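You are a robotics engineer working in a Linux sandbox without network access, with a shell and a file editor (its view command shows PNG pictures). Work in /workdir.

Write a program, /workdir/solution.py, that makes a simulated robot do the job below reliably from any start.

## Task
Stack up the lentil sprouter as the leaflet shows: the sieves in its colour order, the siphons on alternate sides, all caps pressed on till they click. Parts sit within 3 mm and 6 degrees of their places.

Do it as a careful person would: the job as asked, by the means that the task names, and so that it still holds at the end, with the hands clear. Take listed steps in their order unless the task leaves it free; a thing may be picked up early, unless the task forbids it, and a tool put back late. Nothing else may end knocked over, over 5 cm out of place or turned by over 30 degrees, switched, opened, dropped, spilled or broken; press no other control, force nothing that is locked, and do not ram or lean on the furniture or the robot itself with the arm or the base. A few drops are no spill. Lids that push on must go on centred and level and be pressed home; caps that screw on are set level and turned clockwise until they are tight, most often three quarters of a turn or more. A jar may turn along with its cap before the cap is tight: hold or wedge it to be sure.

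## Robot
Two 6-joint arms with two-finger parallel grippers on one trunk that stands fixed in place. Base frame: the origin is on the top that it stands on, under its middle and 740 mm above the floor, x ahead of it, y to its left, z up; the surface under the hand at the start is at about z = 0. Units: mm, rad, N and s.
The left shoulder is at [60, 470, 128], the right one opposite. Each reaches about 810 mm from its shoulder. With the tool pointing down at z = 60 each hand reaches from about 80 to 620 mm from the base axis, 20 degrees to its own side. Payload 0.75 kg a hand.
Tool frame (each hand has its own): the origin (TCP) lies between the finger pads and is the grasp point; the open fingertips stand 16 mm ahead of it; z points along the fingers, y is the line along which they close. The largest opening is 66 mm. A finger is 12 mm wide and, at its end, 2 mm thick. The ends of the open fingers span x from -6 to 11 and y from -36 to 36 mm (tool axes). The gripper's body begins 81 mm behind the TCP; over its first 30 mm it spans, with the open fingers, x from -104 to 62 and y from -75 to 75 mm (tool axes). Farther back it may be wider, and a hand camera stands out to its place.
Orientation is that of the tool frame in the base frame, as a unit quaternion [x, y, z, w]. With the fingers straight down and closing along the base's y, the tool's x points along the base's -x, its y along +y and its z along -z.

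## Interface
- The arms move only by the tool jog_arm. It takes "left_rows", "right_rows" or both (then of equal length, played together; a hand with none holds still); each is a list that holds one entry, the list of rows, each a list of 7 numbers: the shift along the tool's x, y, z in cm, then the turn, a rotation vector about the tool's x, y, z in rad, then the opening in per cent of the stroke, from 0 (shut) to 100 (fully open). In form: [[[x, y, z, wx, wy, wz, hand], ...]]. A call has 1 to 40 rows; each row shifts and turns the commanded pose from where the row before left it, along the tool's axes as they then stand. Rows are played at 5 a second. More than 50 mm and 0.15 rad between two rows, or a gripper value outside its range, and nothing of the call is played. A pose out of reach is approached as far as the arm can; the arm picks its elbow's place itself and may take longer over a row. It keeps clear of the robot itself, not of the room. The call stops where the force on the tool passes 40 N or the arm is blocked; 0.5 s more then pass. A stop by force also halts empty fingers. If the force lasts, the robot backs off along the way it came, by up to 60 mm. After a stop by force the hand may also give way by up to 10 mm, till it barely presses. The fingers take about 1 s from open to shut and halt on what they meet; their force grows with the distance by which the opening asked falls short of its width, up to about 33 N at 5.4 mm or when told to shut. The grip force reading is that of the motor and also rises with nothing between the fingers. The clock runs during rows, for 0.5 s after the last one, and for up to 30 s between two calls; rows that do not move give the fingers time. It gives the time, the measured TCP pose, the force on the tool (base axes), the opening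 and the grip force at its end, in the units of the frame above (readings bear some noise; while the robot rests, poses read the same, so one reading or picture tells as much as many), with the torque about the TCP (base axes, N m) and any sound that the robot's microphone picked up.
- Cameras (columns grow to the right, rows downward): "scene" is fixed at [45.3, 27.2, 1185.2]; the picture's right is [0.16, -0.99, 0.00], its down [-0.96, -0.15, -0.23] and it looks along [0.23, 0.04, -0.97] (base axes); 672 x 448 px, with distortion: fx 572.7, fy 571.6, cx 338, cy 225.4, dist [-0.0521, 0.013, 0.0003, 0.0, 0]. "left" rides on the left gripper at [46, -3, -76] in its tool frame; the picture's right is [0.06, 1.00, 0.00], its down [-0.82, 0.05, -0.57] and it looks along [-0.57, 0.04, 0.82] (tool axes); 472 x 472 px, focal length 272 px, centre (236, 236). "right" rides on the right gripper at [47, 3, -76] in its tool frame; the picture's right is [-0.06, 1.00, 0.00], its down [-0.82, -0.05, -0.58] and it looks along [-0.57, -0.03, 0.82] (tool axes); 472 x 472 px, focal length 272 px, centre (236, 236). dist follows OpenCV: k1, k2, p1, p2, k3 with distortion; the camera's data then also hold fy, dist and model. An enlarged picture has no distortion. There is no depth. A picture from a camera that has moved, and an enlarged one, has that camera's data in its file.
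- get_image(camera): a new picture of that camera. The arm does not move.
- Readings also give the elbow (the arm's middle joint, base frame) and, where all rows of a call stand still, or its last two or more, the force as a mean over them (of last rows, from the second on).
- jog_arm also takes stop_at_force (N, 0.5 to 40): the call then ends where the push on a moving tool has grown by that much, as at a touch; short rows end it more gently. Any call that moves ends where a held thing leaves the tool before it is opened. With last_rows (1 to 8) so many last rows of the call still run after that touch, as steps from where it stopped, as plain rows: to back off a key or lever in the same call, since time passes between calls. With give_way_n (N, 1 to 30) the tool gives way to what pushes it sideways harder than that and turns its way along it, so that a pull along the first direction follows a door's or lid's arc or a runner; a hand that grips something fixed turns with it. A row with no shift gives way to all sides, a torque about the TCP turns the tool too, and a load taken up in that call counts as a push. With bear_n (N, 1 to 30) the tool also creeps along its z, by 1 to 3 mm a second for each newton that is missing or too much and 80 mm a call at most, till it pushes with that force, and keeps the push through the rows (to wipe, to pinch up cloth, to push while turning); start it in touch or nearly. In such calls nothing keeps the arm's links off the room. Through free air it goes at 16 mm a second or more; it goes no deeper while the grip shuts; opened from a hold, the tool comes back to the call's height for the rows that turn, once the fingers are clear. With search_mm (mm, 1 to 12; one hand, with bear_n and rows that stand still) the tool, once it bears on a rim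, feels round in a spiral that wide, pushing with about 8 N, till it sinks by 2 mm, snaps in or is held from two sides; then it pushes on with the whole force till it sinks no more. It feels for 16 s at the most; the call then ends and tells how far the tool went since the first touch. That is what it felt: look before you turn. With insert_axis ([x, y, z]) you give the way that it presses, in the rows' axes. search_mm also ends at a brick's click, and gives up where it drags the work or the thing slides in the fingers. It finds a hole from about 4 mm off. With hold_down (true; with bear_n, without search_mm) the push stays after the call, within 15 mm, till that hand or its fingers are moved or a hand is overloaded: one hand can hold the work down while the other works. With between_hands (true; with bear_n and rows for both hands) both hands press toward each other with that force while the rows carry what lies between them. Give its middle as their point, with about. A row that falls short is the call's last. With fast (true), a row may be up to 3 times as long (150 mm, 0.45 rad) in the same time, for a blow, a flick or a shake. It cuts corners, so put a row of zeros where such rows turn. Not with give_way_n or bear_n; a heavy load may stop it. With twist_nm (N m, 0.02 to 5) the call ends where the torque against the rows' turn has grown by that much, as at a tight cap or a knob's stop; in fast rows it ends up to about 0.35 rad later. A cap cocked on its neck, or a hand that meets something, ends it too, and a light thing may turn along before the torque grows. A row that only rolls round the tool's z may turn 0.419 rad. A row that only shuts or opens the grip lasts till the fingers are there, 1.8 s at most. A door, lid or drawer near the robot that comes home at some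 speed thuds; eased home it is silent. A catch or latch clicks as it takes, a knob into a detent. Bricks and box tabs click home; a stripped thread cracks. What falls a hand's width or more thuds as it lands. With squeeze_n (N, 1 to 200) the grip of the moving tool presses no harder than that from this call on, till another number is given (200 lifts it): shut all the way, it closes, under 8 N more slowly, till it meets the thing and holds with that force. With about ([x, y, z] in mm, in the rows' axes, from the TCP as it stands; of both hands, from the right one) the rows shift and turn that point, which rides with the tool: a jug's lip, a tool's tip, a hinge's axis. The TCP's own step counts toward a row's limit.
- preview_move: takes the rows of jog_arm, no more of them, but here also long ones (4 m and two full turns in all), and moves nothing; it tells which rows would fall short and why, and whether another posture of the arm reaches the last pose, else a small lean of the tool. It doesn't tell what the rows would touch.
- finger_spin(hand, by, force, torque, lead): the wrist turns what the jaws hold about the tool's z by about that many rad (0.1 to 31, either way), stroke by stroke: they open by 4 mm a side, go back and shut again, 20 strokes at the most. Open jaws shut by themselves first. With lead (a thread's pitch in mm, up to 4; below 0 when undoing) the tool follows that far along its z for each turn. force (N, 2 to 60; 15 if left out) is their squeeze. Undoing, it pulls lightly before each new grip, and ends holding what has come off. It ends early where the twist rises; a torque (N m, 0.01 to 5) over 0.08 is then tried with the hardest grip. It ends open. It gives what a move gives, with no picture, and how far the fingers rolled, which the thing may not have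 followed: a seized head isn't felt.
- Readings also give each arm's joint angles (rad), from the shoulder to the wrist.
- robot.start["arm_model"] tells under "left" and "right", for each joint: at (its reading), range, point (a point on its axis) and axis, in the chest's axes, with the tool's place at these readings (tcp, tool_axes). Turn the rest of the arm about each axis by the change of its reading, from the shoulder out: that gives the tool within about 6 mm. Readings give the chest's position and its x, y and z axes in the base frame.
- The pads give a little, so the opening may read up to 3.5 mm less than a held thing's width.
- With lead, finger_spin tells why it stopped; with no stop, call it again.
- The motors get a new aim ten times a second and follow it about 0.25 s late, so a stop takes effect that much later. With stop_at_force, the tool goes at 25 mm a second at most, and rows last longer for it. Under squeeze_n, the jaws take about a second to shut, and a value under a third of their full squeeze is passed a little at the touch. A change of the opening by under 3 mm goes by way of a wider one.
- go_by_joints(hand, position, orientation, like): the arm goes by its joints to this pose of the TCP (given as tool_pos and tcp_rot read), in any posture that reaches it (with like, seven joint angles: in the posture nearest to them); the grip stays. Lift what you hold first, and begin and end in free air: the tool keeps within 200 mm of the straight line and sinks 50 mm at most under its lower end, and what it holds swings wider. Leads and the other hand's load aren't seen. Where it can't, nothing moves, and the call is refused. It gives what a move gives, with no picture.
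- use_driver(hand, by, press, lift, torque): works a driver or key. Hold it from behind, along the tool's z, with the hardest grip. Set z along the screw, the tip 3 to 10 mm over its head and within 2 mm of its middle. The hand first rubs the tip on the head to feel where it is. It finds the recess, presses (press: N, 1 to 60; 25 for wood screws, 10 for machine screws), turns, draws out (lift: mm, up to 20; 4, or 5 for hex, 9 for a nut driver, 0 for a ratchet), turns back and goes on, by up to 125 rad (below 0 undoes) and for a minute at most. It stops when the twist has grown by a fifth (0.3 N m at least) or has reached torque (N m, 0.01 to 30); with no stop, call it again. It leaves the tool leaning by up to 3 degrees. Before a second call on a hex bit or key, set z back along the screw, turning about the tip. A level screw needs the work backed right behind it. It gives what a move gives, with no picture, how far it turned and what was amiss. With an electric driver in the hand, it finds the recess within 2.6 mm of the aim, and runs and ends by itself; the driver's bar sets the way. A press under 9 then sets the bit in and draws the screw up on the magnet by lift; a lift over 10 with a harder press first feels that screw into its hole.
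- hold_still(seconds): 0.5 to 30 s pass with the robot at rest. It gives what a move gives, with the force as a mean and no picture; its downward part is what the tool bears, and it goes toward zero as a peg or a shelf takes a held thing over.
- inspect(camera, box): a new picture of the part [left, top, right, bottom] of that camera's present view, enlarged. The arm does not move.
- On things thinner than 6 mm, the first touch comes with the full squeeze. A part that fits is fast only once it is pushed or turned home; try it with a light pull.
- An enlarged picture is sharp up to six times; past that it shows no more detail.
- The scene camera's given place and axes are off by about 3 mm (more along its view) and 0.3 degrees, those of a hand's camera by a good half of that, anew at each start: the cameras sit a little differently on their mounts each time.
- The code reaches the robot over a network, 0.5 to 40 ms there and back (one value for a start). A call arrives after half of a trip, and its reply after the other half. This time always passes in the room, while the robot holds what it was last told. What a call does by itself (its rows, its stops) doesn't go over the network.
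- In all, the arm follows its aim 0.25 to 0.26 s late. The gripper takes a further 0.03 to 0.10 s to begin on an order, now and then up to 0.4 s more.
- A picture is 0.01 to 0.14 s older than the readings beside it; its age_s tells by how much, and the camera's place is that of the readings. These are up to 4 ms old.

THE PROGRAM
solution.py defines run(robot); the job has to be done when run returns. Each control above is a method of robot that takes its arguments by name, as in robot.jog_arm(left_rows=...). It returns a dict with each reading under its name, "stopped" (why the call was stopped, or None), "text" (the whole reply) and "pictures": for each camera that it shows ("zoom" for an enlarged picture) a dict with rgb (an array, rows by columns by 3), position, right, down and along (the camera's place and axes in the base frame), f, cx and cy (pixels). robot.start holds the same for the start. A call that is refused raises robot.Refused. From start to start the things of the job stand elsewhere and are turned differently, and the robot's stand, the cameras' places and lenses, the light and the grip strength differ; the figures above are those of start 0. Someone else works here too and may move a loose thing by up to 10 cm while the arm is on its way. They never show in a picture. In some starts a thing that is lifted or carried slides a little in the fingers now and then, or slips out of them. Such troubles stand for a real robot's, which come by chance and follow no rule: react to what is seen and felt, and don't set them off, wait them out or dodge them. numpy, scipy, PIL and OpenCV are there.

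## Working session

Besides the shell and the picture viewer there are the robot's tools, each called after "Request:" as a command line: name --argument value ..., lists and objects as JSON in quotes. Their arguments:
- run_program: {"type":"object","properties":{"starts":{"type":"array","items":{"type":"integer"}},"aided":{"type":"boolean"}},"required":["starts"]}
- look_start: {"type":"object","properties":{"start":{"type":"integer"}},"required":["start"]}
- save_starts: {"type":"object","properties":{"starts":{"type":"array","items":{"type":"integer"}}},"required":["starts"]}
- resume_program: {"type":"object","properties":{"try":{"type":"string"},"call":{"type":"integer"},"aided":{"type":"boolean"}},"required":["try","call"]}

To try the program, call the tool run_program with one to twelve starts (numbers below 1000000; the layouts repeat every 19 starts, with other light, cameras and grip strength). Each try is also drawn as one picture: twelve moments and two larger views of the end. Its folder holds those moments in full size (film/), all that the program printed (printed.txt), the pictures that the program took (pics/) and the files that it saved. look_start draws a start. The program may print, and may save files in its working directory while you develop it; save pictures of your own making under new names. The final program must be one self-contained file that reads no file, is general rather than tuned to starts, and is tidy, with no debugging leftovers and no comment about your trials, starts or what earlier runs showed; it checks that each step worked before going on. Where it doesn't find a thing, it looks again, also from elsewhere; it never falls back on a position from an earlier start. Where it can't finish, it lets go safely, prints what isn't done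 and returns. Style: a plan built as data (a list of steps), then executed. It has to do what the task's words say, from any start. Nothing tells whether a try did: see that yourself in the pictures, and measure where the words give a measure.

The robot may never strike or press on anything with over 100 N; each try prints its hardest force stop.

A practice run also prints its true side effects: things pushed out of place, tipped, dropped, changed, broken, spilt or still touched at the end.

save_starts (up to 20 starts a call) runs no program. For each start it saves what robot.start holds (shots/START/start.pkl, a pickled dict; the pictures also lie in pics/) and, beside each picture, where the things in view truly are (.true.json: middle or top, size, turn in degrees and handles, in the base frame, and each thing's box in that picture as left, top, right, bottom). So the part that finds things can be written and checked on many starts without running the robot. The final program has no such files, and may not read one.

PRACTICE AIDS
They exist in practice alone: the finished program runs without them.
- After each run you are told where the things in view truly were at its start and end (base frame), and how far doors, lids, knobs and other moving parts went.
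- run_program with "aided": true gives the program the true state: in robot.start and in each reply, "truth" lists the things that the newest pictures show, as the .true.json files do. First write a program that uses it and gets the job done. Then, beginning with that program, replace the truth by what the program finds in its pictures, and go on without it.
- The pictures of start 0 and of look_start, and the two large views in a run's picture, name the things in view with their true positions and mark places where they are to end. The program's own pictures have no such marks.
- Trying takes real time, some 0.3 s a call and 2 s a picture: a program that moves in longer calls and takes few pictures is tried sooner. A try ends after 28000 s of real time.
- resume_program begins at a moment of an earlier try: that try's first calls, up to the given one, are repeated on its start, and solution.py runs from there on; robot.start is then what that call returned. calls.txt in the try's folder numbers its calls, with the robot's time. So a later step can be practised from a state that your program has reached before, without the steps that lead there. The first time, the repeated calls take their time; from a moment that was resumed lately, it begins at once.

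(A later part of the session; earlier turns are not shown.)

```bash
cd /workdir && cat src/h_skills.py
```

```text
# ---------------------------------------------------------------- finding things

HOME = (0, 260, 300)
FIRST_LOOKS = ((40, 400, 250, 0, 0), (55, 500, 280, 20, 0), (60, 380, 200, 0, 90), (20, 430, 230, 10, -70))
SEARCH = [(bearing, radius, 270, (radius - 400) / 9)
          for radius, bearings in ((230, (10, 75)), (320, (85, 45, 0)), (410, (0, 40, 75)),
                                   (490, (68, 35, 0)), (570, (5, 30, 60)))
          for bearing in bearings]
PUSHED = spread((7, 7, 0), (0, 0, 6 * DEG))


def travel(arm, joints):
    if not arm.in_step:
        arm.get_in_step()
    arm.follow(way_to(arm, joints))


def go_home(arm):
    if abs(arm.joints - arm.posture(*HOME)).max() > 0.1:
        travel(arm, arm.posture(*HOME))


def look_from(arm, joints):
    arm.opening = STROKE
    travel(arm, joints)
    return arm.cell.view_from(arm)


def hand_views(stations):
    """A picture from each (arm, posture) that is free to be taken up."""
    for arm, posture in stations:
        joints = arm.posture(*posture)
        if not arm.load and Obstacles(arm).room(arm.balls(joints, STROKE)).min() > 30:
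            go_home(arm.other)
            yield look_from(arm, joints)


def views_round(cell, place):
    """Pictures of the whole table, beginning with those that show place."""
    def distance(station):
        arm, posture = station
        return norm(apply(arm.tool_at(arm.posture(*posture)), UP * posture[2])[:2] - place[:2])

    stations = sorted(itertools.product(cell.arms, SEARCH), key=distance)
    yield from hand_views(stations[:3])
    for arm in cell.arms:
        go_home(arm)
    yield from cell.tiles()
    yield from hand_views(stations[3:])


def survey(cell):
    """Finds all the parts; seeing them from several places also calibrates the arms."""
    cell.discover(list(cell.tiles()))
    for view in hand_views(itertools.product(cell.arms, FIRST_LOOKS)):
        cell.take_stock(view)
    views = hand_views(itertools.product(cell.arms[::-1], SEARCH))
    while cell.missing() and (view := next(views, None)):
        cell.take_stock(view)
    pan = find(cell, PAN)[0]
    if np.sin(yaw_of(pan.frame)) > 0:
        pan.local = pan.local @ flat(0, 0, 0, np.pi)
    pan.merit = 1.0
    cell.stack.append(pan)


def find(cell, shape):
    """The loose parts of that shape, after a search if one of them is unaccounted for."""
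    views = views_round(cell, cell.last_seen.get(shape, np.mean(TABLE, axis=1)))
    while shape in cell.missing() and (view := next(views, None)):
        cell.take_stock(view)
    things = [thing for thing in cell.loose() if thing.shape is shape]
    if not things:
        raise Trouble(f"no {shape.name} is to be seen")
    return things


def find_stack(cell):
    """Finds the stack by its topmost carrier after it has been moved."""
    stack, base = cell.stack, cell.carriers()[-1]
    cell.things, cell.stack = [thing for thing in cell.things if thing not in stack], []
    try:
        for view in views_round(cell, base.place):
            guesses = [guess for guess in likely_places(view, base.shape, 3, base.place[2])
                       if norm(guess[:3, 3] - base.place) < 160]
            for _, seen in cell.sightings(view, base.shape, guesses):
                frame = view.camera @ seen
                turn = wrap(yaw_of(frame) - yaw_of(base.frame), np.pi)
                move = flat(*frame[:2, 3], 0, turn) @ flat(*-base.place[:2])
                for thing in stack:
                    thing.local = move @ thing.local
                cell.belief.loosen(stack, PUSHED)
                base.merit = cell.measure(view, base).support
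                return
        raise Trouble("the stack is not to be seen")
    finally:
        cell.things, cell.stack = cell.things + stack, stack


def study_leaflet(cell):
    """Reads the leaflet with the scene camera or, failing that, with the hands' cameras."""
    def views():
        yield cell.zoom(np.array([TABLE[0][1] - 100, 100, 130]), 0.7)
        for leaflet in cell.all_of(LEAFLET):
            yield cell.zoom(leaflet.place, 1.0)
        yield from hand_views(itertools.product(cell.arms, [(bearing, 330, 380, 45) for bearing in (30, 50, 10)]))

    for arm in cell.arms:
        go_home(arm)
    for view in views():
        if not cell.all_of(LEAFLET):
            cell.discover_leaflet(view)
        for leaflet in cell.all_of(LEAFLET):
            found = cell.sight(view, leaflet)
            if found.support > 0.5 and (levels := read_leaflet(view, found.pose)):
                return levels
    raise Trouble("the leaflet could not be read")


# ---------------------------------------------------------------- handling things

def settle(arm, tool, within, tries=4):
    """Steers the pads to within (sideways, upright) millimetres of a pose."""
    for _ in range(tries):
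        arm.move(tool, pace=8)
        miss = apply(tool, PAD) - apply(arm.frame, PAD)
        trace("settle", miss)
        if norm(miss[:2]) < within[0] and abs(miss[2]) < within[1]:
            break


def play_between_pads(thing, shift, turn):
    """The doubt of a held thing's pose if it can slide and swivel between the pads."""
    spin = lever(thing.local[:3, 3] - PAD)
    return spin @ spread((shift, 0.3, shift), (DEG, turn, DEG)) @ spin.T


def attach(arm, thing, grasp):
    """The shut pads have centred the thing and squared it up."""
    thing.pass_to(arm)
    closing, axis = np.array([0.0, 1.0, 0.0]), thing.local[:3, 2]
    across = (thing.local @ grasp.tool)[:3, 1] if thing.shape.ways == 1 else closing - axis * axis[1]
    point = apply(thing.local @ grasp.tool, PAD)
    thing.local = pose(point * (1, 0, 1), rot(np.cross(across, closing))) @ shifted(thing.local, -point)
    arm.cell.belief.fade(thing.slot, 0, play_between_pads(thing, 0.8, 1.2 * DEG))
    arm.load, arm.grasp = thing, grasp


def close_on(arm, thing, grasp, away):
    """Comes up to a thing from the direction away, looking as it goes, and grips it."""
    cell, name = arm.cell, thing.shape.name

    def before(distance):
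        return shifted(thing.frame @ grasp.tool, away * distance)

    def check(enough):
        expected, view = thing.frame, cell.view_from(arm)
        found = cell.track(view, [thing], play_between_pads(thing, 3, 6 * DEG) if thing.hand else PUSHED)
        show("take", view, {thing: found})
        if found.support < enough:
            if not thing.hand:
                cell.forget(thing)
            raise Trouble(f"the {name} is not where it was seen")
        if norm(apply(inv(expected) @ thing.frame, thing.shape.skin) - thing.shape.skin, axis=1).max() > 20:
            raise Trouble(f"the {name} lies otherwise than it seemed to")

    arm.opening = min(grasp.width + 2 * TAKING, STROKE)
    travel(arm, arm.joints_for(before(LIFT)))
    check(0.62)
    arm.opening = min(grasp.width + TAKING, STROKE)
    arm.move(before(26))
    check(0.5)
    settle(arm, before(0), (1.5, 2))
    arm.grip(0)
    trace("gap", arm.gap)
    if not max(grasp.width - 3.5, 1) < arm.gap < grasp.width + 1.5:
        arm.grip(min(arm.gap + TAKING, STROKE))
        raise Trouble(f"the fingers did not close on the {name}")
    attach(arm, thing, grasp)


def take(thing, route):
    go_home(route.arm.other)
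    close_on(route.arm, thing, route.grasp, UP)
    route.arm.move(shifted(route.arm.frame, UP * LIFT), pace=16)
    check_grip(route.arm)


def check_grip(arm):
    if arm.load and arm.gap < 0.4 * arm.grasp.width:
        thing, arm.load = arm.load, None
        arm.cell.forget(thing)
        raise Trouble(f"the {thing.shape.name} slipped out of the fingers")


def check_hold(arm, view):
    """Makes sure that a thing is still held, and sees whether it has slid."""
    check_grip(arm)
    return arm.cell.track(view, [arm.load], play_between_pads(arm.load, 3, 6 * DEG))


def line_up(arm, target, away):
    """The tool pose at which the held thing, turned as suits the arm best, is at target."""
    thing, obstacles = arm.load, Obstacles(arm, leeway=0.7)
    options = [thing.local @ turn for turn in thing.shape.turns]
    costs = [obstacles.cost(target @ inv(local), arm.gap + LETTING_GO, away) for local in options]
    if min(costs) == np.inf:
        raise Trouble(f"the {thing.shape.name} cannot be brought to its place as it is held")
    thing.local = options[np.argmin(costs)]
    return target @ inv(thing.local)


def let_go(arm, away):
    thing = arm.load
    if thing.hand is arm:
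        thing.pass_to(None)
    arm.load = None
    arm.grip(min(arm.gap + LETTING_GO + 1, STROKE))
    arm.move(shifted(arm.frame, away))


def hand_over(meeting, route):
    """The other arm brings its load to the pose meeting, where the route's arm takes it."""
    giver = route.arm.other
    away = np.array([0.0, giver.side, 0.0])
    travel(giver, giver.joints_for(line_up(giver, meeting, away * LIFT)))
    check_hold(giver, giver.cell.view_from(giver))
    close_on(route.arm, giver.load, route.grasp, -away)
    let_go(giver, away * LIFT)
    check_grip(route.arm)


def set_down(arm, target):
    thing = arm.load
    travel(arm, arm.joints_for(shifted(line_up(arm, target, UP * LIFT), UP * LIFT)))
    check_hold(arm, arm.cell.view_from(arm))
    arm.move(shifted(target @ inv(thing.local), UP * 12))
    settle(arm, shifted(target @ inv(thing.local), -UP), (6, 1.5), tries=2)
    let_go(arm, UP * LIFT)
    thing.local = flat(*thing.place[:2], 0, yaw_of(thing.frame))
    arm.cell.belief.fade(thing.slot, 0, ON_TABLE / 4)


def put_aside(arm):
    """Sets whatever an arm holds down on a free part of the table, the way up that it stands."""
    thing = arm.load
    for target in free_poses(arm.cell, thing):
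        if thing.local[2, 2] > 0:
            giving, taking = hand_over_routes(arm, thing, {arm.grasp.family: (0, arm.grasp)}, target, LIFT)
            if taking.arm:
                hand_over(giving.target, taking)
                return set_down(taking.arm, target)
        elif any(Obstacles(arm).cost(target @ inv(thing.local @ turn), arm.gap + TAKING, UP * LIFT)
                 < np.inf for turn in thing.shape.turns):
            return set_down(arm, target)
    raise Trouble(f"there is no place to set the {thing.shape.name} down")


def choose(cell, step):
    """Of like parts the one that will be hardest to bring once the stack is tall."""
    things = find(cell, step.shape)
    highest = max(things, key=lambda thing: thing.place[2])
    if len(things) == 1 or highest.place[2] > RIM / 2:
        return highest
    base = cell.carriers()[-1].frame
    to_come = [(TRAY, shifted(base, UP * (RIM - FOOT) * level)) for level in range(1, len(things))]
    last = to_come[-1][1] @ flat(0, 0, 0, np.pi * len(to_come))

    def regret(thing):
        now = direct_route(cell, thing, thing.frame, base @ step.seat, step.rise).cost
        later = direct_route(cell, thing, thing.frame, last @ step.seat, step.rise, to_come).cost
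        return min(later, 30) - min(now, 12) - norm(thing.place[:2] - base[:2, 3]) / 200

    return max(things, key=regret)


def fetch(cell, step):
    """Gets the step's part into a hand that can fit it; returns that arm."""
    thing, target = choose(cell, step), cell.carriers()[-1].frame @ step.seat
    if target[2, 2] < 0 < thing.frame[2, 2]:
        route, taking = min((hand_over_routes(arm, thing, Obstacles(arm, [thing]).best_grasps(
            thing.frame, grasps(thing.shape), UP * LIFT, TAKING), target, step.rise) for arm in cell.arms),
            key=lambda pair: pair[0].cost + pair[1].cost)
        trace("hand over", route.cost, taking.cost, route.arm and (route.arm.name, route.grasp.family, taking.grasp.family, route.target[:3, 3]))
        if route.arm:
            take(thing, route)
            hand_over(route.target, taking)
            return taking.arm
    else:
        route = direct_route(cell, thing, thing.frame, target, step.rise)
        trace("route", thing.shape.name, thing.place, route.cost, route.arm and (route.arm.name, route.grasp.family))
        if route.cost > AWKWARD and (relay := relay_route(cell, thing, target, step.rise)).cost < route.cost:
            trace("relay", relay.cost, relay.arm.name, relay.target[:3, 3])
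            take(thing, relay)
            set_down(relay.arm, relay.target)
            route = direct_route(cell, thing, thing.frame, target, step.rise)
        if route.arm:
            take(thing, route)
            return route.arm
    raise Trouble(f"no arm can bring the {thing.shape.name} to its place")
```

```bash
cd /workdir && cat src/i_job.py; cat dev/rec.py dev/main.py dev/mk.sh dev/rp.py dev/sum.py dev/tr.sh dev/vw.py
```

```text
# ---------------------------------------------------------------- fitting a part

@dataclass
class Step:
    what: str
    shape: Shape
    seat: np.ndarray        # the part's pose on the pan, tray or lid that carries it
    entry: float            # the height over the seat at which the part can first touch
    clicks: bool = False
    slant: float = 35 * DEG     # how far from upright it is best watched

    @property
    def rise(self):
        return self.entry + 22


class Fitting:
    """One arm fits the part that it holds while the other hand's camera watches."""

    TRIES = 5

    def __init__(self, arm, step):
        self.arm, self.step, self.cell = arm, step, arm.cell
        self.thing, self.base = arm.load, arm.cell.carriers()[-1]

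    @property
    def target(self):
        return self.base.frame @ self.step.seat

    def over(self, height, aside=0.0):
        return shifted(self.target @ inv(self.thing.local), UP * height + aside)

    def misfit(self):
        """How far the part is beside its seat, and how far its highest point is above it."""
        skin = self.thing.shape.skin
        gaps = apply(self.thing.frame, skin) - apply(self.target, skin)
        trace("misfit", offset(self.thing.frame, self.target) / (1, 1, 1, DEG, DEG, DEG), gaps[:, 2].max().round(1), truth_of(self.thing, self.base))
        return norm(gaps[:, :2].mean(0)), gaps[:, 2].max()

    def check_base(self, view):
        stack = sorted(self.cell.stack, key=lambda thing: thing is not self.base)
        found = self.cell.track(view, stack, PUSHED)
        if found.share > 0.3 or found.count == 0 and view.sees(apply(self.base.frame, self.base.shape.skin), self.cell.covers(view, self.base.frame, self.base)).mean() > 0.5:
            self.base.merit = found.support
            if found.support < SEEN:
                show("nobase", view, {self.base: found})
                raise Trouble("the stack is not where it was seen")
        return found

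    def look(self):
        """Measures the part in free air, and its carrier, with both hands' cameras."""
        watching, holding = (self.cell.view_from(arm) for arm in (self.arm.other, self.arm))
        c = check_hold(self.arm, holding)
        a = check_hold(self.arm, watching)
        b = self.check_base(watching)
        d = self.cell.review(holding, [self.base]) if self.thing.shape.ways > 1 else {}
        show("look", watching, {self.thing: a, self.base: b})
        show("look", holding, {self.thing: c, **d})
        self.misfit()

    def look_in_touch(self):
        """Measures the part while it may be pushed askew in the fingers."""
        check_grip(self.arm)
        self.cell.belief.loosen([self.thing], play_between_pads(self.thing, 0.7, 2 * DEG))
        for arm in (self.arm.other, self.arm):
            view = self.cell.view_from(arm)
            show("touch", view, {self.thing: check_hold(self.arm, view)})

    def bring(self):
        arm, rise = self.arm, self.step.rise
        line_up(arm, self.target, UP * rise)
        busy = np.vstack([arm.balls(joints, arm.gap) for joints in
                          (arm.joints, arm.joints_for(self.over(0)), arm.joints_for(self.over(rise + 30)))])
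        points = np.vstack([apply(self.target, self.thing.shape.skin),
                            apply(self.base.frame, self.base.shape.solids[0].rings[0][::9])])
        view = look_from(arm.other, lookout(arm.other, points, busy, 220, self.step.slant))
        self.cell.belief.loosen(self.cell.stack, PUSHED / 50)
        show("base", view, {self.base: self.check_base(view)})
        travel(arm, arm.joints_for(self.over(rise)))
        self.look()

    def aim(self, aside):
        self.arm.move(self.over(self.step.entry + 10, aside))
        self.look()
        if Obstacles(self.arm, leeway=0.9).cost(self.over(0), self.arm.gap, 0 * UP) == np.inf:
            raise Trouble(f"the {self.thing.shape.name} has slid too far in the fingers")
        settle(self.arm, self.over(self.step.entry + 3, aside), (1, 3))

    def sink(self, aside):
        """Lowers the part until it rests; tells whether it has gone into its seat."""
        if self.step.entry > 3 * FOOT:
            settle(self.arm, self.over(self.step.entry - FOOT, aside), (3, 3), tries=1)
            self.look_in_touch()
            if self.misfit()[1] > self.step.entry - 2:
                return False
            settle(self.arm, self.over(FOOT + 4, aside), (1, 3), tries=2)
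        self.arm.move(self.over(-1.5, aside), pace=3)
        if self.misfit()[1] > 1.5:
            self.arm.move(self.over(-1.5, aside), pace=3)
        self.look_in_touch()
        beside, above = self.misfit()
        return beside < 6 and above < 0.65 * FOOT

    def press(self, aside):
        """Pushes a cap onto its peg, feeling for it; tells whether it has clicked."""
        arm = self.arm
        arm.move(self.over(self.step.entry - 4, aside), pace=3)
        for force in (15, 24):
            reply = arm.play([arm.told(arm.aim)] * 5, bear_n=force, search_mm=4,
                             insert_axis=(-arm.frame[2, :3]).tolist())
            trace("press", reply.get("heard"), reply["stopped"])
            beside, above = self.misfit()
            if "snap" in reply.get("heard", ""):
                return True
            if beside > 4 or above > self.step.entry - 3:
                break
        return False

    def release(self):
        """Lets go, and checks that the part is left sitting in its seat."""
        cell, thing = self.cell, self.thing
        let_go(self.arm, UP * (self.step.entry + 25))
        if not self.step.clicks:
            cell.belief.loosen([thing], spread((1.5, 1.5, 2), 2 * DEG))
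            for arm in (self.arm.other, self.arm):
                view = cell.view_from(arm)
                show("end", view, cell.review(view, [thing]))
            beside, above = self.misfit()
            if beside > 6 or above > FOOT / 2:
                raise Trouble(f"the {thing.shape.name} does not sit level in its place")
            cell.belief.loosen(cell.stack, PUSHED / 25)
            rates, _ = cell.belief.between(thing, self.base)
            cell.belief.absorb(rates, offset(self.target, thing.frame), inv(SEATED), 0)
        thing.merit = 1.0
        cell.stack.append(thing)

    def carry_out(self):
        self.bring()
        aside = np.zeros(3)
        for _ in range(self.TRIES):
            self.aim(aside)
            if self.press(aside) if self.step.clicks else self.sink(aside):
                return self.release()
            aside += unit((self.thing.frame @ inv(self.target))[:3, 2] * (1, 1, 0))
            trace("RETRY", aside)
            self.arm.move(shifted(self.arm.frame, UP * max(self.step.entry + 14 - self.misfit()[1], 10)))
            self.cell.belief.loosen(self.cell.stack, PUSHED / 25)
            self.cell.belief.loosen([self.thing], play_between_pads(self.thing, 0.7, 2 * DEG))
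        raise Trouble(f"the {self.thing.shape.name} would not go into its place")


SEEN = 0.45
SEATED = spread((0.7, 0.7, 0.2), (0.15 * DEG, 0.15 * DEG, 0.6 * DEG))


# ---------------------------------------------------------------- the job

ATTEMPTS = 7


def make_plan(levels):
    """The leaflet's steps. The pan's x axis points to the robot's right, a tray's to its siphon."""
    plan, facing_right = [], True
    for level, (colour, on_right) in enumerate(levels, 1):
        turn = 0 if on_right == facing_right else np.pi
        plan += [
            Step(f"tray {level}", TRAY, flat(0, 0, RIM - FOOT, turn), FOOT),
            Step(f"{colour} sieve", SIEVES[colour], flat(BED_X, 0, FLOOR), RIM - FLOOR),
            Step(f"siphon cap {level}", CAP, flat(SIPHON_X, 0, FLOOR), SIPHON_TOP - FLOOR, clicks=True)]
        facing_right = on_right
    return plan + [
        Step("lid", LID, flat(0, 0, RIM - FOOT), FOOT),
        Step("funnel", FUNNEL, flat(COLLAR_X, 0, COLLAR_TOP + FUNNEL_NECK) @ DOWN,
             FUNNEL_TIP - FUNNEL_NECK, slant=55 * DEG),
        Step("vent cap", VENT, flat(VENT_X, 0, LID_TOP), VENT_TOP - LID_TOP, clicks=True)]


def draw_back(arm):
    """Gets a hand out from among the things after its work was broken off."""
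    balls = arm.balls(arm.joints, arm.gap)
    if between_balls(balls, arm.other.balls(arm.other.joints, arm.other.gap)) < 30 and not arm.load:
        arm.move(shifted(arm.frame, (0, arm.side * LIFT, 0)))
    elif Obstacles(arm).room(balls).min() < 25:
        for up in (50, 30, 15):
            if arm.joints_for(shifted(arm.frame, UP * up))[2] > LOWEST[2] - 0.1:
                arm.move(shifted(arm.frame, UP * up))
                break


def clear_hands(cell):
    """Leaves both hands empty and in free air."""
    for arm in cell.arms:
        if arm.load and arm.gap < 0.4 * arm.grasp.width:
            cell.forget(arm.load)
            arm.load = None
        draw_back(arm)
    if cell.stack and cell.carriers()[-1].merit < SEEN:
        find_stack(cell)
    for arm in cell.arms:
        if arm.load:
            go_home(arm.other)
            put_aside(arm)


def persist(cell, action, *arguments):
    """Does an action, clearing up and starting it afresh whenever it runs into trouble."""
    for attempt in range(1, ATTEMPTS + 1):
        try:
            if attempt > 1:
                clear_hands(cell)
            return action(cell, *arguments)
        except (Trouble, cell.robot.Refused) as trouble:
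            trace("TROUBLE", trouble)
            if attempt == ATTEMPTS:
                raise Trouble(trouble) from trouble


def do_step(cell, step):
    Fitting(fetch(cell, step), step).carry_out()


def withdraw(cell):
    clear_hands(cell)
    for arm in cell.arms:
        go_home(arm)


def run(robot):
    cell, plan = Cell(robot), None
    try:
        plan = make_plan(persist(cell, study_leaflet))
        persist(cell, survey)
        while plan:
            persist(cell, do_step, plan[0])
            del plan[0]
        print("The sprouter is stacked up.")
    except Trouble as trouble:
        undone = ", ".join(step.what for step in plan) if plan else "the whole stack"
        print(f"Stopped, as {trouble}. Not done: {undone}.")
    try:
        persist(cell, withdraw)
    except Trouble as trouble:
        print(f"The hands are not clear, as {trouble}.")

import pickle,time,sys
np.set_printoptions(precision=2,suppress=True,linewidth=200)
class Rec:
    def __init__(s,robot):
        s._r=robot;s.start=robot.start;s.Refused=robot.Refused;s.log=[('start',{},s._strip(robot.start))]
    def _strip(s,r):
        return {**{k:v for k,v in r.items() if k!='pictures'},'pictures':{c:{k:v for k,v in p.items() if k!='rgb'} for c,p in (r.get('pictures') or {}).items()}}
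    def __getattr__(s,n):
        if n.startswith('_'): raise AttributeError(n)
        def f(**kw):
            r=getattr(s._r,n)(**kw);s.log.append((n,kw,s._strip(r)));return r
        return f
    def save(s): pickle.dump(s.log,open('log.pkl','wb'))
import builtins,io,os
SHAPES={s.name:s for s in [*PARTS,LEAFLET]}
REC=[None]
def trace(*a): print(f'[{len(REC[0].log)-1+REC[0].first}]' if REC[0] else '',*a,file=TR,flush=True)
TR=open('trace.txt','w') if not os.path.exists('src') else sys.stdout
def show(tag,view,fits):
    trace(tag,'H' if view.lens.hand else 'S',*['%s %.2f/%.2f'%(t.shape.name[:5],f.support,f.share) for t,f in fits.items()])
    im=cv2.resize(view.rgb[...,::-1].astype(np.uint8),None,fx=2,fy=2,interpolation=cv2.INTER_CUBIC)
    for (t,f),col in zip(fits.items(),[(255,0,255),(255,255,0),(0,255,255)]*9):
        for u in view.pixels(contour(view,t.shape,t.frame)[0]): cv2.circle(im,tuple(np.round(((u+.5)*2-.5)*16).astype(int)),16,col,-1,cv2.LINE_AA,4)
    if REC[0]: cv2.imwrite('v%04d_%s_%s.jpg'%(len(REC[0].log)-1+REC[0].first,view.lens.hand.name[0] if view.lens.hand else 'S',tag),im)
class Pk(pickle.Pickler):
    def persistent_id(s,o):
        if isinstance(o,Shape): return o.name
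        if isinstance(o,Rec): return 'robot'
        if isinstance(o,type) and o.__name__ in globals() and globals()[o.__name__] is o and o.__module__==Rec.__module__: return 'class '+o.__name__
class Un(pickle.Unpickler):
    def persistent_load(s,n): return REC[0] if n=='robot' else globals()[n[6:]] if n.startswith('class ') else SHAPES[n]
def checkpoint(cell,state):
    a=cell.arms[0]
    if REC[0].log[-1][0]!='jog_arm': cell.call('hold_still',seconds=.5)
    Pk(open('ck%d.pkl'%(len(REC[0].log)-1+REC[0].first),'wb')).dump((cell,state));pass
def begin(robot):
    robot=REC[0]=Rec(robot);robot.first=0
    if RESUME:
        robot.first=RESUME[1];return Un(open('/workdir/runs/%s/ck%d.pkl'%RESUME,'rb')).load()
    return Cell(robot),None
def truth_of(thing,base):
    if not REC[0]: return ''
    for n,k,r in REC[0].log[::-1][:3]:
        T=r.get('truth') or []
        def near(b):
            c=apply(b.frame,(0,0,b.shape.skin[:,2].max()/2));L=[t for t in T if b.shape.name in t['name'].replace(' seed','') and norm(c-t['centre'])<22]
            return min(L,key=lambda t:norm(c-t['centre']),default=None),c
        (a,ca),(b,cb)=near(thing),near(base)
        if a and b: return 'err %s tilt %s'%((ca-cb)-np.subtract(a['centre'],b['centre']),a['tilt'])
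    return ''
import traceback
_call=Cell.call
def call(s,name,**kw):
    r=_call(s,name,**kw)
    if r.get('heard') or r['stopped']: trace('REPLY',r.get('heard'),r['stopped'])
    return r
Cell.call=call
def run(robot):
    cell,st=begin(robot)
    try:
        if st is None:
            levels=persist(cell,study_leaflet);trace(levels);persist(cell,survey);k0=0
        else: k0,levels=st
        plan=make_plan(levels)
        for k in range(k0,len(plan)):
            checkpoint(cell,(k,levels));trace('STEP',plan[k].what,REC[0].log[-1][2]['time'],round(time.process_time()))
            persist(cell,do_step,plan[k])
        trace('DONE')
    except Trouble as e: trace('GAVE UP',e)
    except Exception: trace('CRASH',traceback.format_exc())
    try: persist(cell,withdraw)
    except Exception: trace('CRASH',traceback.format_exc())
    finally: REC[0].save()
#!/bin/bash
# mk.sh main.py [run call]
cd /workdir; { cat src/*.py; if [ -n "$2" ]; then echo "RESUME=('$2',$3)"; else echo "RESUME=None"; fi; cat dev/rec.py $1; } > solution.py; python3 -c "import solution"
# replay harness: replay(run, call, mainfile) runs the program on logged replies from a checkpoint
exec(open('dev/play.py').read())
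RESUME=None
exec(open('dev/rec.py').read())
class Stop(BaseException): pass
def replay(runname,call,last=10**9):
    R=Replay(runname);first=0
    class RR(Rec):
        def save(s): pass
        def __getattr__(s,n):
            if not n.startswith('_') and R.k+first>=last: raise Stop
            return Rec.__getattr__(s,n)
    def begin(robot):
        robot=REC[0]=RR(robot);robot.first=call
        if not call: cell,st=Cell(robot),None
        else:
            R.k=call-first;cell,st=Un(open(f'runs/{runname}/ck{call}.pkl','rb')).load()
        globals()['CELL']=cell
        return cell,st
    def checkpoint(cell,state):
        if REC[0].log[-1][0] not in('jog_arm','start'): cell.call('hold_still',seconds=.5)
    globals().update(begin=begin,checkpoint=checkpoint)
    try: run(R)
    except Stop: pass
    return CELL
import sys,glob,re
for d in sorted(glob.glob(f'runs/{sys.argv[1]}*'),key=lambda d:int(d.split('start')[1])):
    o=[];last=None
    for l in open(d+'/trace.txt'):
        m=re.match(r'\[(\d+)\] (\w+) ?(.*)',l)
        if not m:
            if re.match(r'\w+.*:',l) and not l.startswith('Traceback'): o.append('!!'+l.strip()[:100])
            continue
        k,w,rest=m.groups();t=None
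        if w=='STEP': t='|'+rest[:2]+re.sub(r'\D','',' '.join(rest.split()[:-2]))
        elif w=='RETRY': t='r'
        elif w in('TROUBLE','GAVE','CRASH'): t=f'[{k}]{w[0]}:'+rest.replace('the ','')[:70] if 'lies otherwise' not in rest else '~'
        elif w in('moved','forget'): t=f'[{k}]{w}:{rest[:4]}'
        elif w in('relay','DONE'): t=w
        elif w=='REPLY' and not rest.startswith('snap') : t=f'[{k}]<{re.sub(r"stopped in row . |None |; the commanded.*","",rest)[:80]}>'
        if t:
            b=re.sub(r'\[\d+\]','',t)
            o.append('"' if b==last and len(b)>2 else t);last=b
    print(d[5:],*o)
#!/bin/bash
# tr.sh run from to [regex]
awk -v a=$2 -v b=$3 '{k=substr($1,2)+0} k>=a&&k<=b' runs/$1/trace.txt | grep -E "${4:-.}" | sed 's/np.float64//; s/  */ /g; s/\[ /[/g' | cut -c1-150
import sys,glob,cv2,numpy as np
sys.path.insert(0,'dev');from tile import tile
# vw.py cols scale height run:pattern ...
ims=[]
for a in sys.argv[4:]:
    r,ps=a.split(':')
    for p in ps.split(','):
        n=''.join(c for c in p if c.isdigit());t=p[len(n):]
        for f in sorted(glob.glob(f'runs/{r.replace("_","_start")}/v{int(n):04d}_{t}*')):
            im=cv2.imread(f)[:int(sys.argv[3])];k=float(sys.argv[2]);im=cv2.resize(im,None,fx=k,fy=k,interpolation=cv2.INTER_AREA);cv2.putText(im,r+' '+f.split('/')[-1][:-4],(3,14),0,.5,(0,255,255));ims.append(im)
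tile(ims,'view/a.jpg',int(sys.argv[1]))
```

```bash
cd /workdir && python3 dev/sum.py 017; ls runs | tail -20; ls runs/017_start2 | head -30; cat dev/play.py; df -h . | tail -1
```

```text
017_start0 |tr1 relay |gr |si1 [117]moved:siph |tr2 [144]moved:tray |or ~ [183]moved:oran |si2 [201]moved:siph " |tr3 r |bl ~ |si3 [304]moved:siph |tr4 r |ye ~ [365]moved:yell [365]T:stack is not where it was seen [369]T:right arm stopped short: None [371]T:there is no place to set yellow sieve down " " " [371]G:UP there is no place to set yellow sieve down [371]T:there is no place to set yellow sieve down " " " " " " [371]C:Traceback (most recent call last): !!The above exception was the direct cause of the following exception:
017_start2 |tr1 r r r r [87]moved:tray r [93]T:tray would not go into its place r r r r [153]moved:tray r [159]T:tray would not go into its place r r [203]moved:tray |gr ~ r [255]moved:gree |si1 |tr2 |or [332]moved:oran |si2 |tr3 |bl [419]moved:blue r r r [458]moved:blue r r [482]T:blue sieve would not go into its place |si3 [551]<(left hand): it sank and bears again, or is held from two sides> r [555]moved:siph [555]T:stack is not where it was seen " [599]T:right arm stopped short: None [603]moved:siph [608]T:fingers did not close on siphon cap " " [629]moved:siph [632]T:fingers did not close on siphon cap [632]G:UP fingers did not close on siphon cap
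017_start5 |tr1 |gr ~ [82]moved:gree r |si1 [120]moved:tray r [130]moved:siph [130]T:siphon cap has slid too far in fingers [143]forget:siph [143]T:siphon cap is not where it was seen r [168]moved:siph [168]T:siphon cap has slid too far in fingers [192]moved:siph r [200]moved:siph " [200]T:siphon cap has slid too far in fingers r [233]moved:siph " [233]T:siphon cap has slid too far in fingers [235]T:there is no place to set siphon cap down " [235]G:UP there is no place to set siphon cap down [235]T:there is no place to set siphon cap down " " " " " " [235]C:Traceback (most recent call last): !!The above exception was the direct cause of the following exception:
017_start6 |tr1 [54]moved:tray r |gr ~ |si1 |tr2 |or ~ [181]moved:oran [185]T:orange sieve does not sit level in its place [188]moved:oran " " |si2 |tr3 [239]forget:tray [239]T:tray is not where it was seen |bl ~ |si3 |tr4 |ye [373]moved:yell " |si4 |tr5 r r r [462]moved:tray r [474]moved:tray r [483]T:tray would not go into its place |pu [538]moved:purp r r [555]moved:purp |si5 |li relay [599]T:fingers did not close on lid relay [610]T:fingers did not close on lid relay [621]T:fingers did not close on lid relay [632]T:fingers did not close on lid relay [643]T:fingers did not close on lid relay [654]T:fingers did not close on lid relay [665]T:fingers did not close on lid [665]G:UP fingers did not close on lid
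017_start11 |tr1 r [55]moved:tray r [64]moved:tray " r r [82]moved:tray " r [88]T:tray would not go into its place r r r r r [154]T:tray would not go into its place r r r [203]moved:tray r r [218]T:tray would not go into its place [221]moved:tray r [250]moved:tray r r [276]moved:tray r [280]moved:tray r [286]T:tray would not go into its place r [317]moved:tray r r [337]moved:tray r [347]moved:tray r [353]T:tray would not go into its place [356]moved:tray r r r [403]moved:tray r [414]moved:tray r [420]T:tray would not go into its place [423]moved:tray r [454]moved:tray r r r [482]moved:tray " r [488]T:tray would not go into its place [488]G:UP tray would not go into its place
017_start12 |tr1 [43]moved:tray " |gr |si1 [99]moved:siph " " [102]T:siphon cap has slid too far in fingers [104]T:there is no place to set siphon cap down " " " " " [104]G:UP there is no place to set siphon cap down [104]T:there is no place to set siphon cap down " " " " " " [104]C:Traceback (most recent call last): !!The above exception was the direct cause of the following exception:
017_start13 |tr1 |gr ~ |si1 [136]moved:siph [142]<(right hand): it sank and bears again, or is held from two sides> r [146]moved:siph |tr2 [182]T:tray does not sit level in its place r [210]moved:tray " " r [220]moved:tray " " r [231]moved:tray " r [240]moved:tray |or |si2 [310]<(left hand): it sank and bears again, or is held from two sides> |tr3 |bl ~ |si3 |tr4 [423]moved:tray |ye |si4 relay [475]moved:siph |tr5 |pu |si5 |li [613]moved:tray |fu |ve DONE
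017_start14 [19]T:leaflet could not be read " " " " " " [115]G:UP leaflet could not be read
017_start16 |tr1 [82]moved:tray r r |gr [122]moved:tray |si1 [159]moved:siph |tr2 |or ~ [210]moved:tray [223]moved:oran " |si2 [242]moved:siph " |tr3 [264]moved:tray |bl |si3 |tr4 [353]moved:tray r r r |ye |si4 |tr5 r r r r r [531]T:tray would not go into its place r r r r r [614]T:tray would not go into its place [640]moved:tray |pu ~ |si5 [703]moved:siph |li [720]T:fingers did not close on lid " " " " " " [786]G:UP fingers did not close on lid
014_start35
015_start0
015_start11
015_start16
015_start32
015_start5
016_start1
016_start11
016_start16
016_start32
016_start5
017_start0
017_start11
017_start12
017_start13
017_start14
017_start16
017_start2
017_start5
017_start6
calls.txt
ck213.pkl
ck260.pkl
ck281.pkl
ck307.pkl
ck34.pkl
ck343.pkl
ck366.pkl
ck393.pkl
ck526.pkl
film
film.png
log.pkl
pics
printed.txt
solution.py
trace.txt
v0016_l_stock.jpg
v0018_l_stock.jpg
v0020_l_stock.jpg
v0022_l_stock.jpg
v0025_r_stock.jpg
v0027_r_stock.jpg
v0029_r_stock.jpg
v0031_r_stock.jpg
v0033_r_stock.jpg
v0036_r_take.jpg
v0038_r_take.jpg
v0043_l_base.jpg
v0046_l_look.jpg
import sys,glob,pickle,json,time
exec(compile(''.join(open(f).read() for f in sorted(glob.glob('/workdir/src/*.py'))),'all.py','exec'))
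open('/workdir/all.py','w').write(''.join(open(f).read() for f in sorted(glob.glob('/workdir/src/*.py'))))
sys.path.insert(0,'dev');from tile import tile
np.set_printoptions(precision=2,suppress=True,linewidth=200)
cv2.setNumThreads(1)
def load_run(run):
    log=pickle.load(open(f'runs/{run}/log.pkl','rb'));files=sorted(glob.glob(f'runs/{run}/pics/*.png'),key=lambda f:int(f.split('/')[-1].split('_')[0]))
    files=[f for f in files if '/000_' not in f];k=0
    for n,kw,r in log:
        for c,p in r['pictures'].items():
            if n=='start': p['file']=f'runs/{run}/pics/000_{c}.png'
            elif k<len(files): p['file']=files[k];assert files[k].endswith(c+'.png'),(files[k],c);k+=1
    return log
def fill(r):
    return {**r,'pictures':{c:{**p,'rgb':cv2.imread(p['file'])[...,::-1].copy()} for c,p in r['pictures'].items()}}
class Replay:
    class Refused(Exception): pass
    def __init__(s,run):
        s.log=load_run(run);s.start=fill(s.log[0][2]);s.k=0
    def __getattr__(s,n):
        if n.startswith('_'): raise AttributeError(n)
        def f(**kw):
            s.k+=1;assert s.log[s.k][0]==n,(s.k,n,s.log[s.k][0]);return fill(s.log[s.k][2])
        return f
def draw(view,items,k=1,im=None,col=(255,0,255)):
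    if im is None: im=cv2.resize(view.rgb[...,::-1].astype(np.uint8),None,fx=k,fy=k,interpolation=cv2.INTER_CUBIC)
    for shape,frame in items:
        for u in view.pixels(contour(view,shape,frame)[0]): cv2.circle(im,tuple(np.round(((u+.5)*k-.5)*16).astype(int)),8,col,-1,cv2.LINE_AA,4)
    return im
/dev/vda        252G  3.9G   78G   5% /
```

```bash
cd /workdir && dev/tr.sh 017_start2 25 110; ls runs/017_start13 | grep -v '^v0' | head -40
```

```text
[25] add tray [435.95 -341.73 0. ]
[25] stock H tray 0.99/1.00 sipho 0.94/1.00 sipho 1.00/1.00 sipho 1.00/1.00
[27] stock H drip 0.98/0.90 green 0.99/1.00 yello 1.00/1.00 orang 1.00/0.91
[29] stock H tray 0.92/1.00 sipho 1.00/1.00 sipho 0.91/1.00 sipho 0.93/1.00
[31] add tray [588.11 -273.27 0. ]
[31] stock H tray 0.98/0.92 lid 1.00/0.90
[33] add tray [193.54 -259.81 0. ]
[33] stock H tray 1.00/1.00 tray 0.99/1.00 lid 1.00/1.00
[34] STEP tray 1 84.6 63
[34] route tray [422.19 -175.83 0.16] 1.0252309899917502 ('right', (12, (0.13962634015954636)))
[36] take H tray 0.90/0.66
[38] take H tray 0.78/0.52
[39] settle [0.7 -0.7 0.02]
[40] gap 2.1
[43] base H drip 0.85/0.87
[46] look H tray 0.92/0.88 drip 0.77/0.68
[46] look H tray 0.68/0.32
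[46] misfit [1.94 -0.7 27.23 -0.25 0.27 0.43] 27.7 err [2.98 1.38 1.23] tilt 1
[49] look H tray 0.85/0.95 drip 0.76/0.61
[49] look H tray 0.57/0.32
[49] misfit [1.18 1.8 16.74 -0. -0.09 -0.13] 16.8 err [3.09 2.8 1.74] tilt 0
[50] settle [0.07 -1.23 0.24]
[51] settle [-0.11 -1.36 0.65]
[52] settle [0.15 -0.69 1.07]
[53] misfit [1.8 1.9 7.52 0.91 -0.75 -0.13] 8.9 err [2.48 2.58 1.51] tilt 1
[55] touch H tray 0.86/0.95
[56] touch H tray 0.70/0.31
[56] misfit [2.15 2.41 6.69 0.52 -0.93 0.04] 7.9 err [3.77 3.22 0.69] tilt 1
[56] RETRY [-0.87 -0.49 0. ]
[56] misfit [2.15 2.41 6.69 0.52 -0.93 0.04] 7.9 err [3.77 3.22 0.69] tilt 1
[60] look H tray 0.83/0.94 drip 0.74/0.62
[60] look H tray 0.68/0.32
[60] misfit [-1.27 -0.05 15.52 -0.1 0.05 0.12] 15.6 err [3.69 2.98 1.52] tilt 0
[61] settle [-0.19 -0.2 -0.94]
[62] misfit [0.35 1.18 9.06 0.92 -0.54 -0.13] 10.4 err [3.11 3.86 2.06] tilt 0
[64] touch H tray 0.88/0.95
[65] touch H tray 0.68/0.32
[65] misfit [0.76 1.09 8.36 0.51 -0.42 -0.06] 9.2 err [3.55 2.91 1.36] tilt 1
[65] RETRY [-1.51 -1.26 0. ]
[65] misfit [0.76 1.09 8.36 0.51 -0.42 -0.06] 9.2 err [3.55 2.91 1.36] tilt 1
[69] look H tray 0.93/0.91 drip 0.72/0.63
[69] look H tray 0.69/0.31
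[69] misfit [-0.82 -0.28 17.92 0.06 -0.23 0.02] 18.1 err [4.04 3.69 0.92] tilt 0
[70] settle [-0.04 -0.46 -1.3 ]
[71] misfit [-0.69 1.73 8.71 0.97 -0.51 0.1 ] 10.0 err [4.08 3.39 1.71] tilt 0
[73] touch H tray 0.88/0.95
[74] touch H tray 0.68/0.31
[74] misfit [-0.67 1.52 8.42 0.53 -0.4 -0.09] 9.2 err [3.13 3.33 1.42] tilt 0
[74] RETRY [-2.11 -2.06 0. ]
[74] misfit [-0.67 1.52 8.42 0.53 -0.4 -0.09] 9.2 err [3.13 3.33 1.42] tilt 0
[78] look H tray 0.92/0.93 drip 0.73/0.63
[78] look H tray 0.69/0.31
[78] misfit [-1.62 -1.72 14.85 -0.01 0.1 0.08] 14.9 err [3.36 3.29 1.85] tilt 0
[79] settle [-0.23 -0.07 -0.85]
[80] misfit [-0.51 -0.05 9.33 0.69 -0.58 -0.07] 10.4 err [3.23 3.71 2.33] tilt 0
[82] touch H tray 0.86/0.95
[83] touch H tray 0.63/0.30
[83] misfit [-0.02 0.54 8.51 0.56 -0.66 -0.38] 9.5 err [3.69 3.34 1.51] tilt 1
[83] RETRY [-2.87 -2.71 0. ]
[83] misfit [-0.02 0.54 8.51 0.56 -0.66 -0.38] 9.5 err [3.69 3.34 1.51] tilt 1
[87] moved tray 0.71549486888365
[87] look H tray 0.89/0.93 drip 0.74/0.64
[87] look H tray 0.66/0.32
[87] misfit [-2.96 -2.48 14.49 -0.24 0.06 0.3 ] 14.8 err [4. 3.61 1.49] tilt 1
[88] settle [-0.14 -0.53 -1.72]
[89] misfit [-1.01 -0.52 8.97 0.9 -0.41 -0.1 ] 10.2 err [3.78 4.17 1.97] tilt 0
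[91] touch H tray 0.87/0.95
[92] touch H tray 0.63/0.30
[92] misfit [-0.41 0.2 8.66 0.64 -0.84 -0.14] 9.9 err [4.23 3.98 0.66] tilt 1
[92] RETRY [-3.67 -3.31 0. ]
[92] misfit [-0.41 0.2 8.66 0.64 -0.84 -0.14] 9.9 err [4.23 3.98 0.66] tilt 1
[93] TROUBLE the tray would not go into its place
[98] settle [-0.42 1.12 -0.97]
[100] route tray [340.6 -221.21 0. ] 1.2361163544664309 ('right', (12, (0.13962634015954636)))
[102] take H tray 0.90/0.65
[104] take H tray 0.78/0.53
[105] settle [0.13 -1.18 -0.81]
[106] gap 2.0
[109] base H drip 0.86/0.85
calls.txt
ck120.pkl
ck154.pkl
ck252.pkl
ck288.pkl
ck313.pkl
ck345.pkl
ck380.pkl
ck403.pkl
ck435.pkl
ck465.pkl
ck506.pkl
ck536.pkl
ck572.pkl
ck598.pkl
ck629.pkl
ck63.pkl
ck665.pkl
ck89.pkl
film
film.png
log.pkl
pics
printed.txt
solution.py
trace.txt
```

```bash
cd /workdir && python3 dev/vw.py 2 0.8 944 017_2:43,49,55
```

```text
(no output)
```

View /workdir/view/a.jpg

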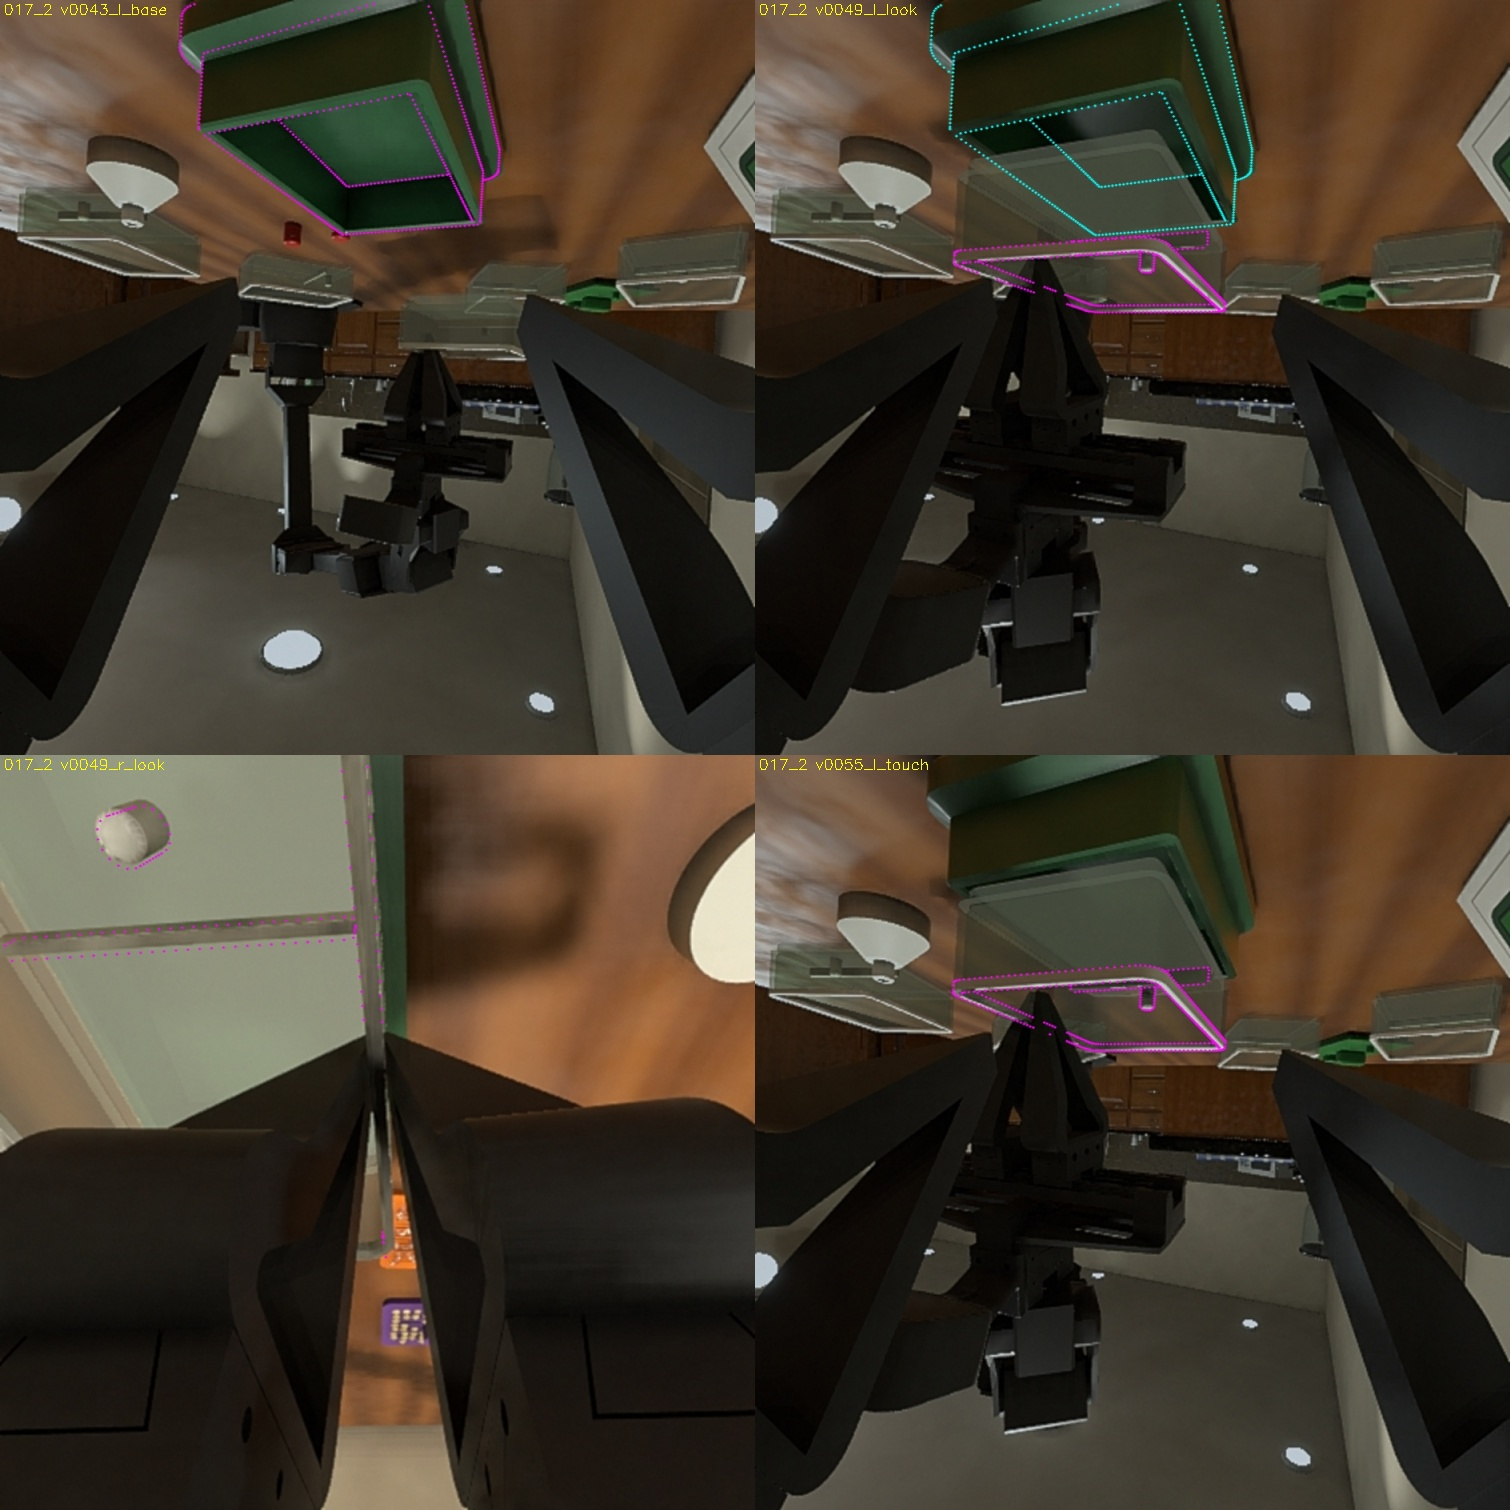

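```bash
cd /workdir && dev/tr.sh 017_start16 708 735; dev/tr.sh 017_start6 588 612; grep -n "lid" runs/017_start16/printed.txt | head; python3 dev/vw.py 2 0.6 944 017_16:713,714,715,716 017_6:592,593,594,595
```

```text
[708] STEP lid 1131.3 139
[708] route lid [626.58 -295.37 -0.07] 3.472537226364678 ('right', (0, (0.5585053606381855)))
[712] take H lid 1.00/0.75
[714] take H lid 1.00/0.82
[715] settle [2.2 4.7 -16.7]
[716] settle [0.35 3.93 -18.09]
[717] settle [0.63 2.9 -18.32]
[718] settle [1.8 3.23 -17.22]
[719] gap 0.0
[720] TROUBLE the fingers did not close on the lid
[721] route lid [626.56 -295.35 -0.07] 3.5270490560798864 ('right', (0, (0.5585053606381855)))
[723] take H lid 1.00/0.77
[725] take H lid 1.00/0.82
[726] settle [1.51 3.97 -17.12]
[727] settle [1.3 3.41 -17.32]
[728] settle [1.63 3.22 -16.74]
[729] settle [0.26 3.01 -17.78]
[730] gap 0.0
[731] TROUBLE the fingers did not close on the lid
[732] route lid [626.56 -295.34 -0.06] 3.539544405568917 ('right', (0, (0.5585053606381855)))
[734] take H lid 1.00/0.76
[591] take H lid 1.00/0.61
[593] take H lid 1.00/0.70
[594] settle [-1.59 4.77 -20.77]
[595] settle [-2.5 3.81 -21.47]
[596] settle [-3.01 4. -21.58]
[597] settle [-3.85 2.84 -22.73]
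[598] gap 0.0
[599] TROUBLE the fingers did not close on the lid
[600] route lid [614.62 -220.17 -0.05] inf None
[600] relay 8.934527330741695 right [160. -20. 0.]
[602] take H lid 1.00/0.69
[604] take H lid 1.00/0.42
[605] settle [-1.43 4.04 -21.6 ]
[606] settle [-1.11 4.3 -21.7 ]
[607] settle [-2.17 4.02 -21.04]
[608] settle [-2.19 3.47 -19.22]
[609] gap 0.1
[610] TROUBLE the fingers did not close on the lid
[611] route lid [614.1 -220.26 -0.06] inf None
[611] relay 8.63784498222825 right [160. -20. 0.]
```

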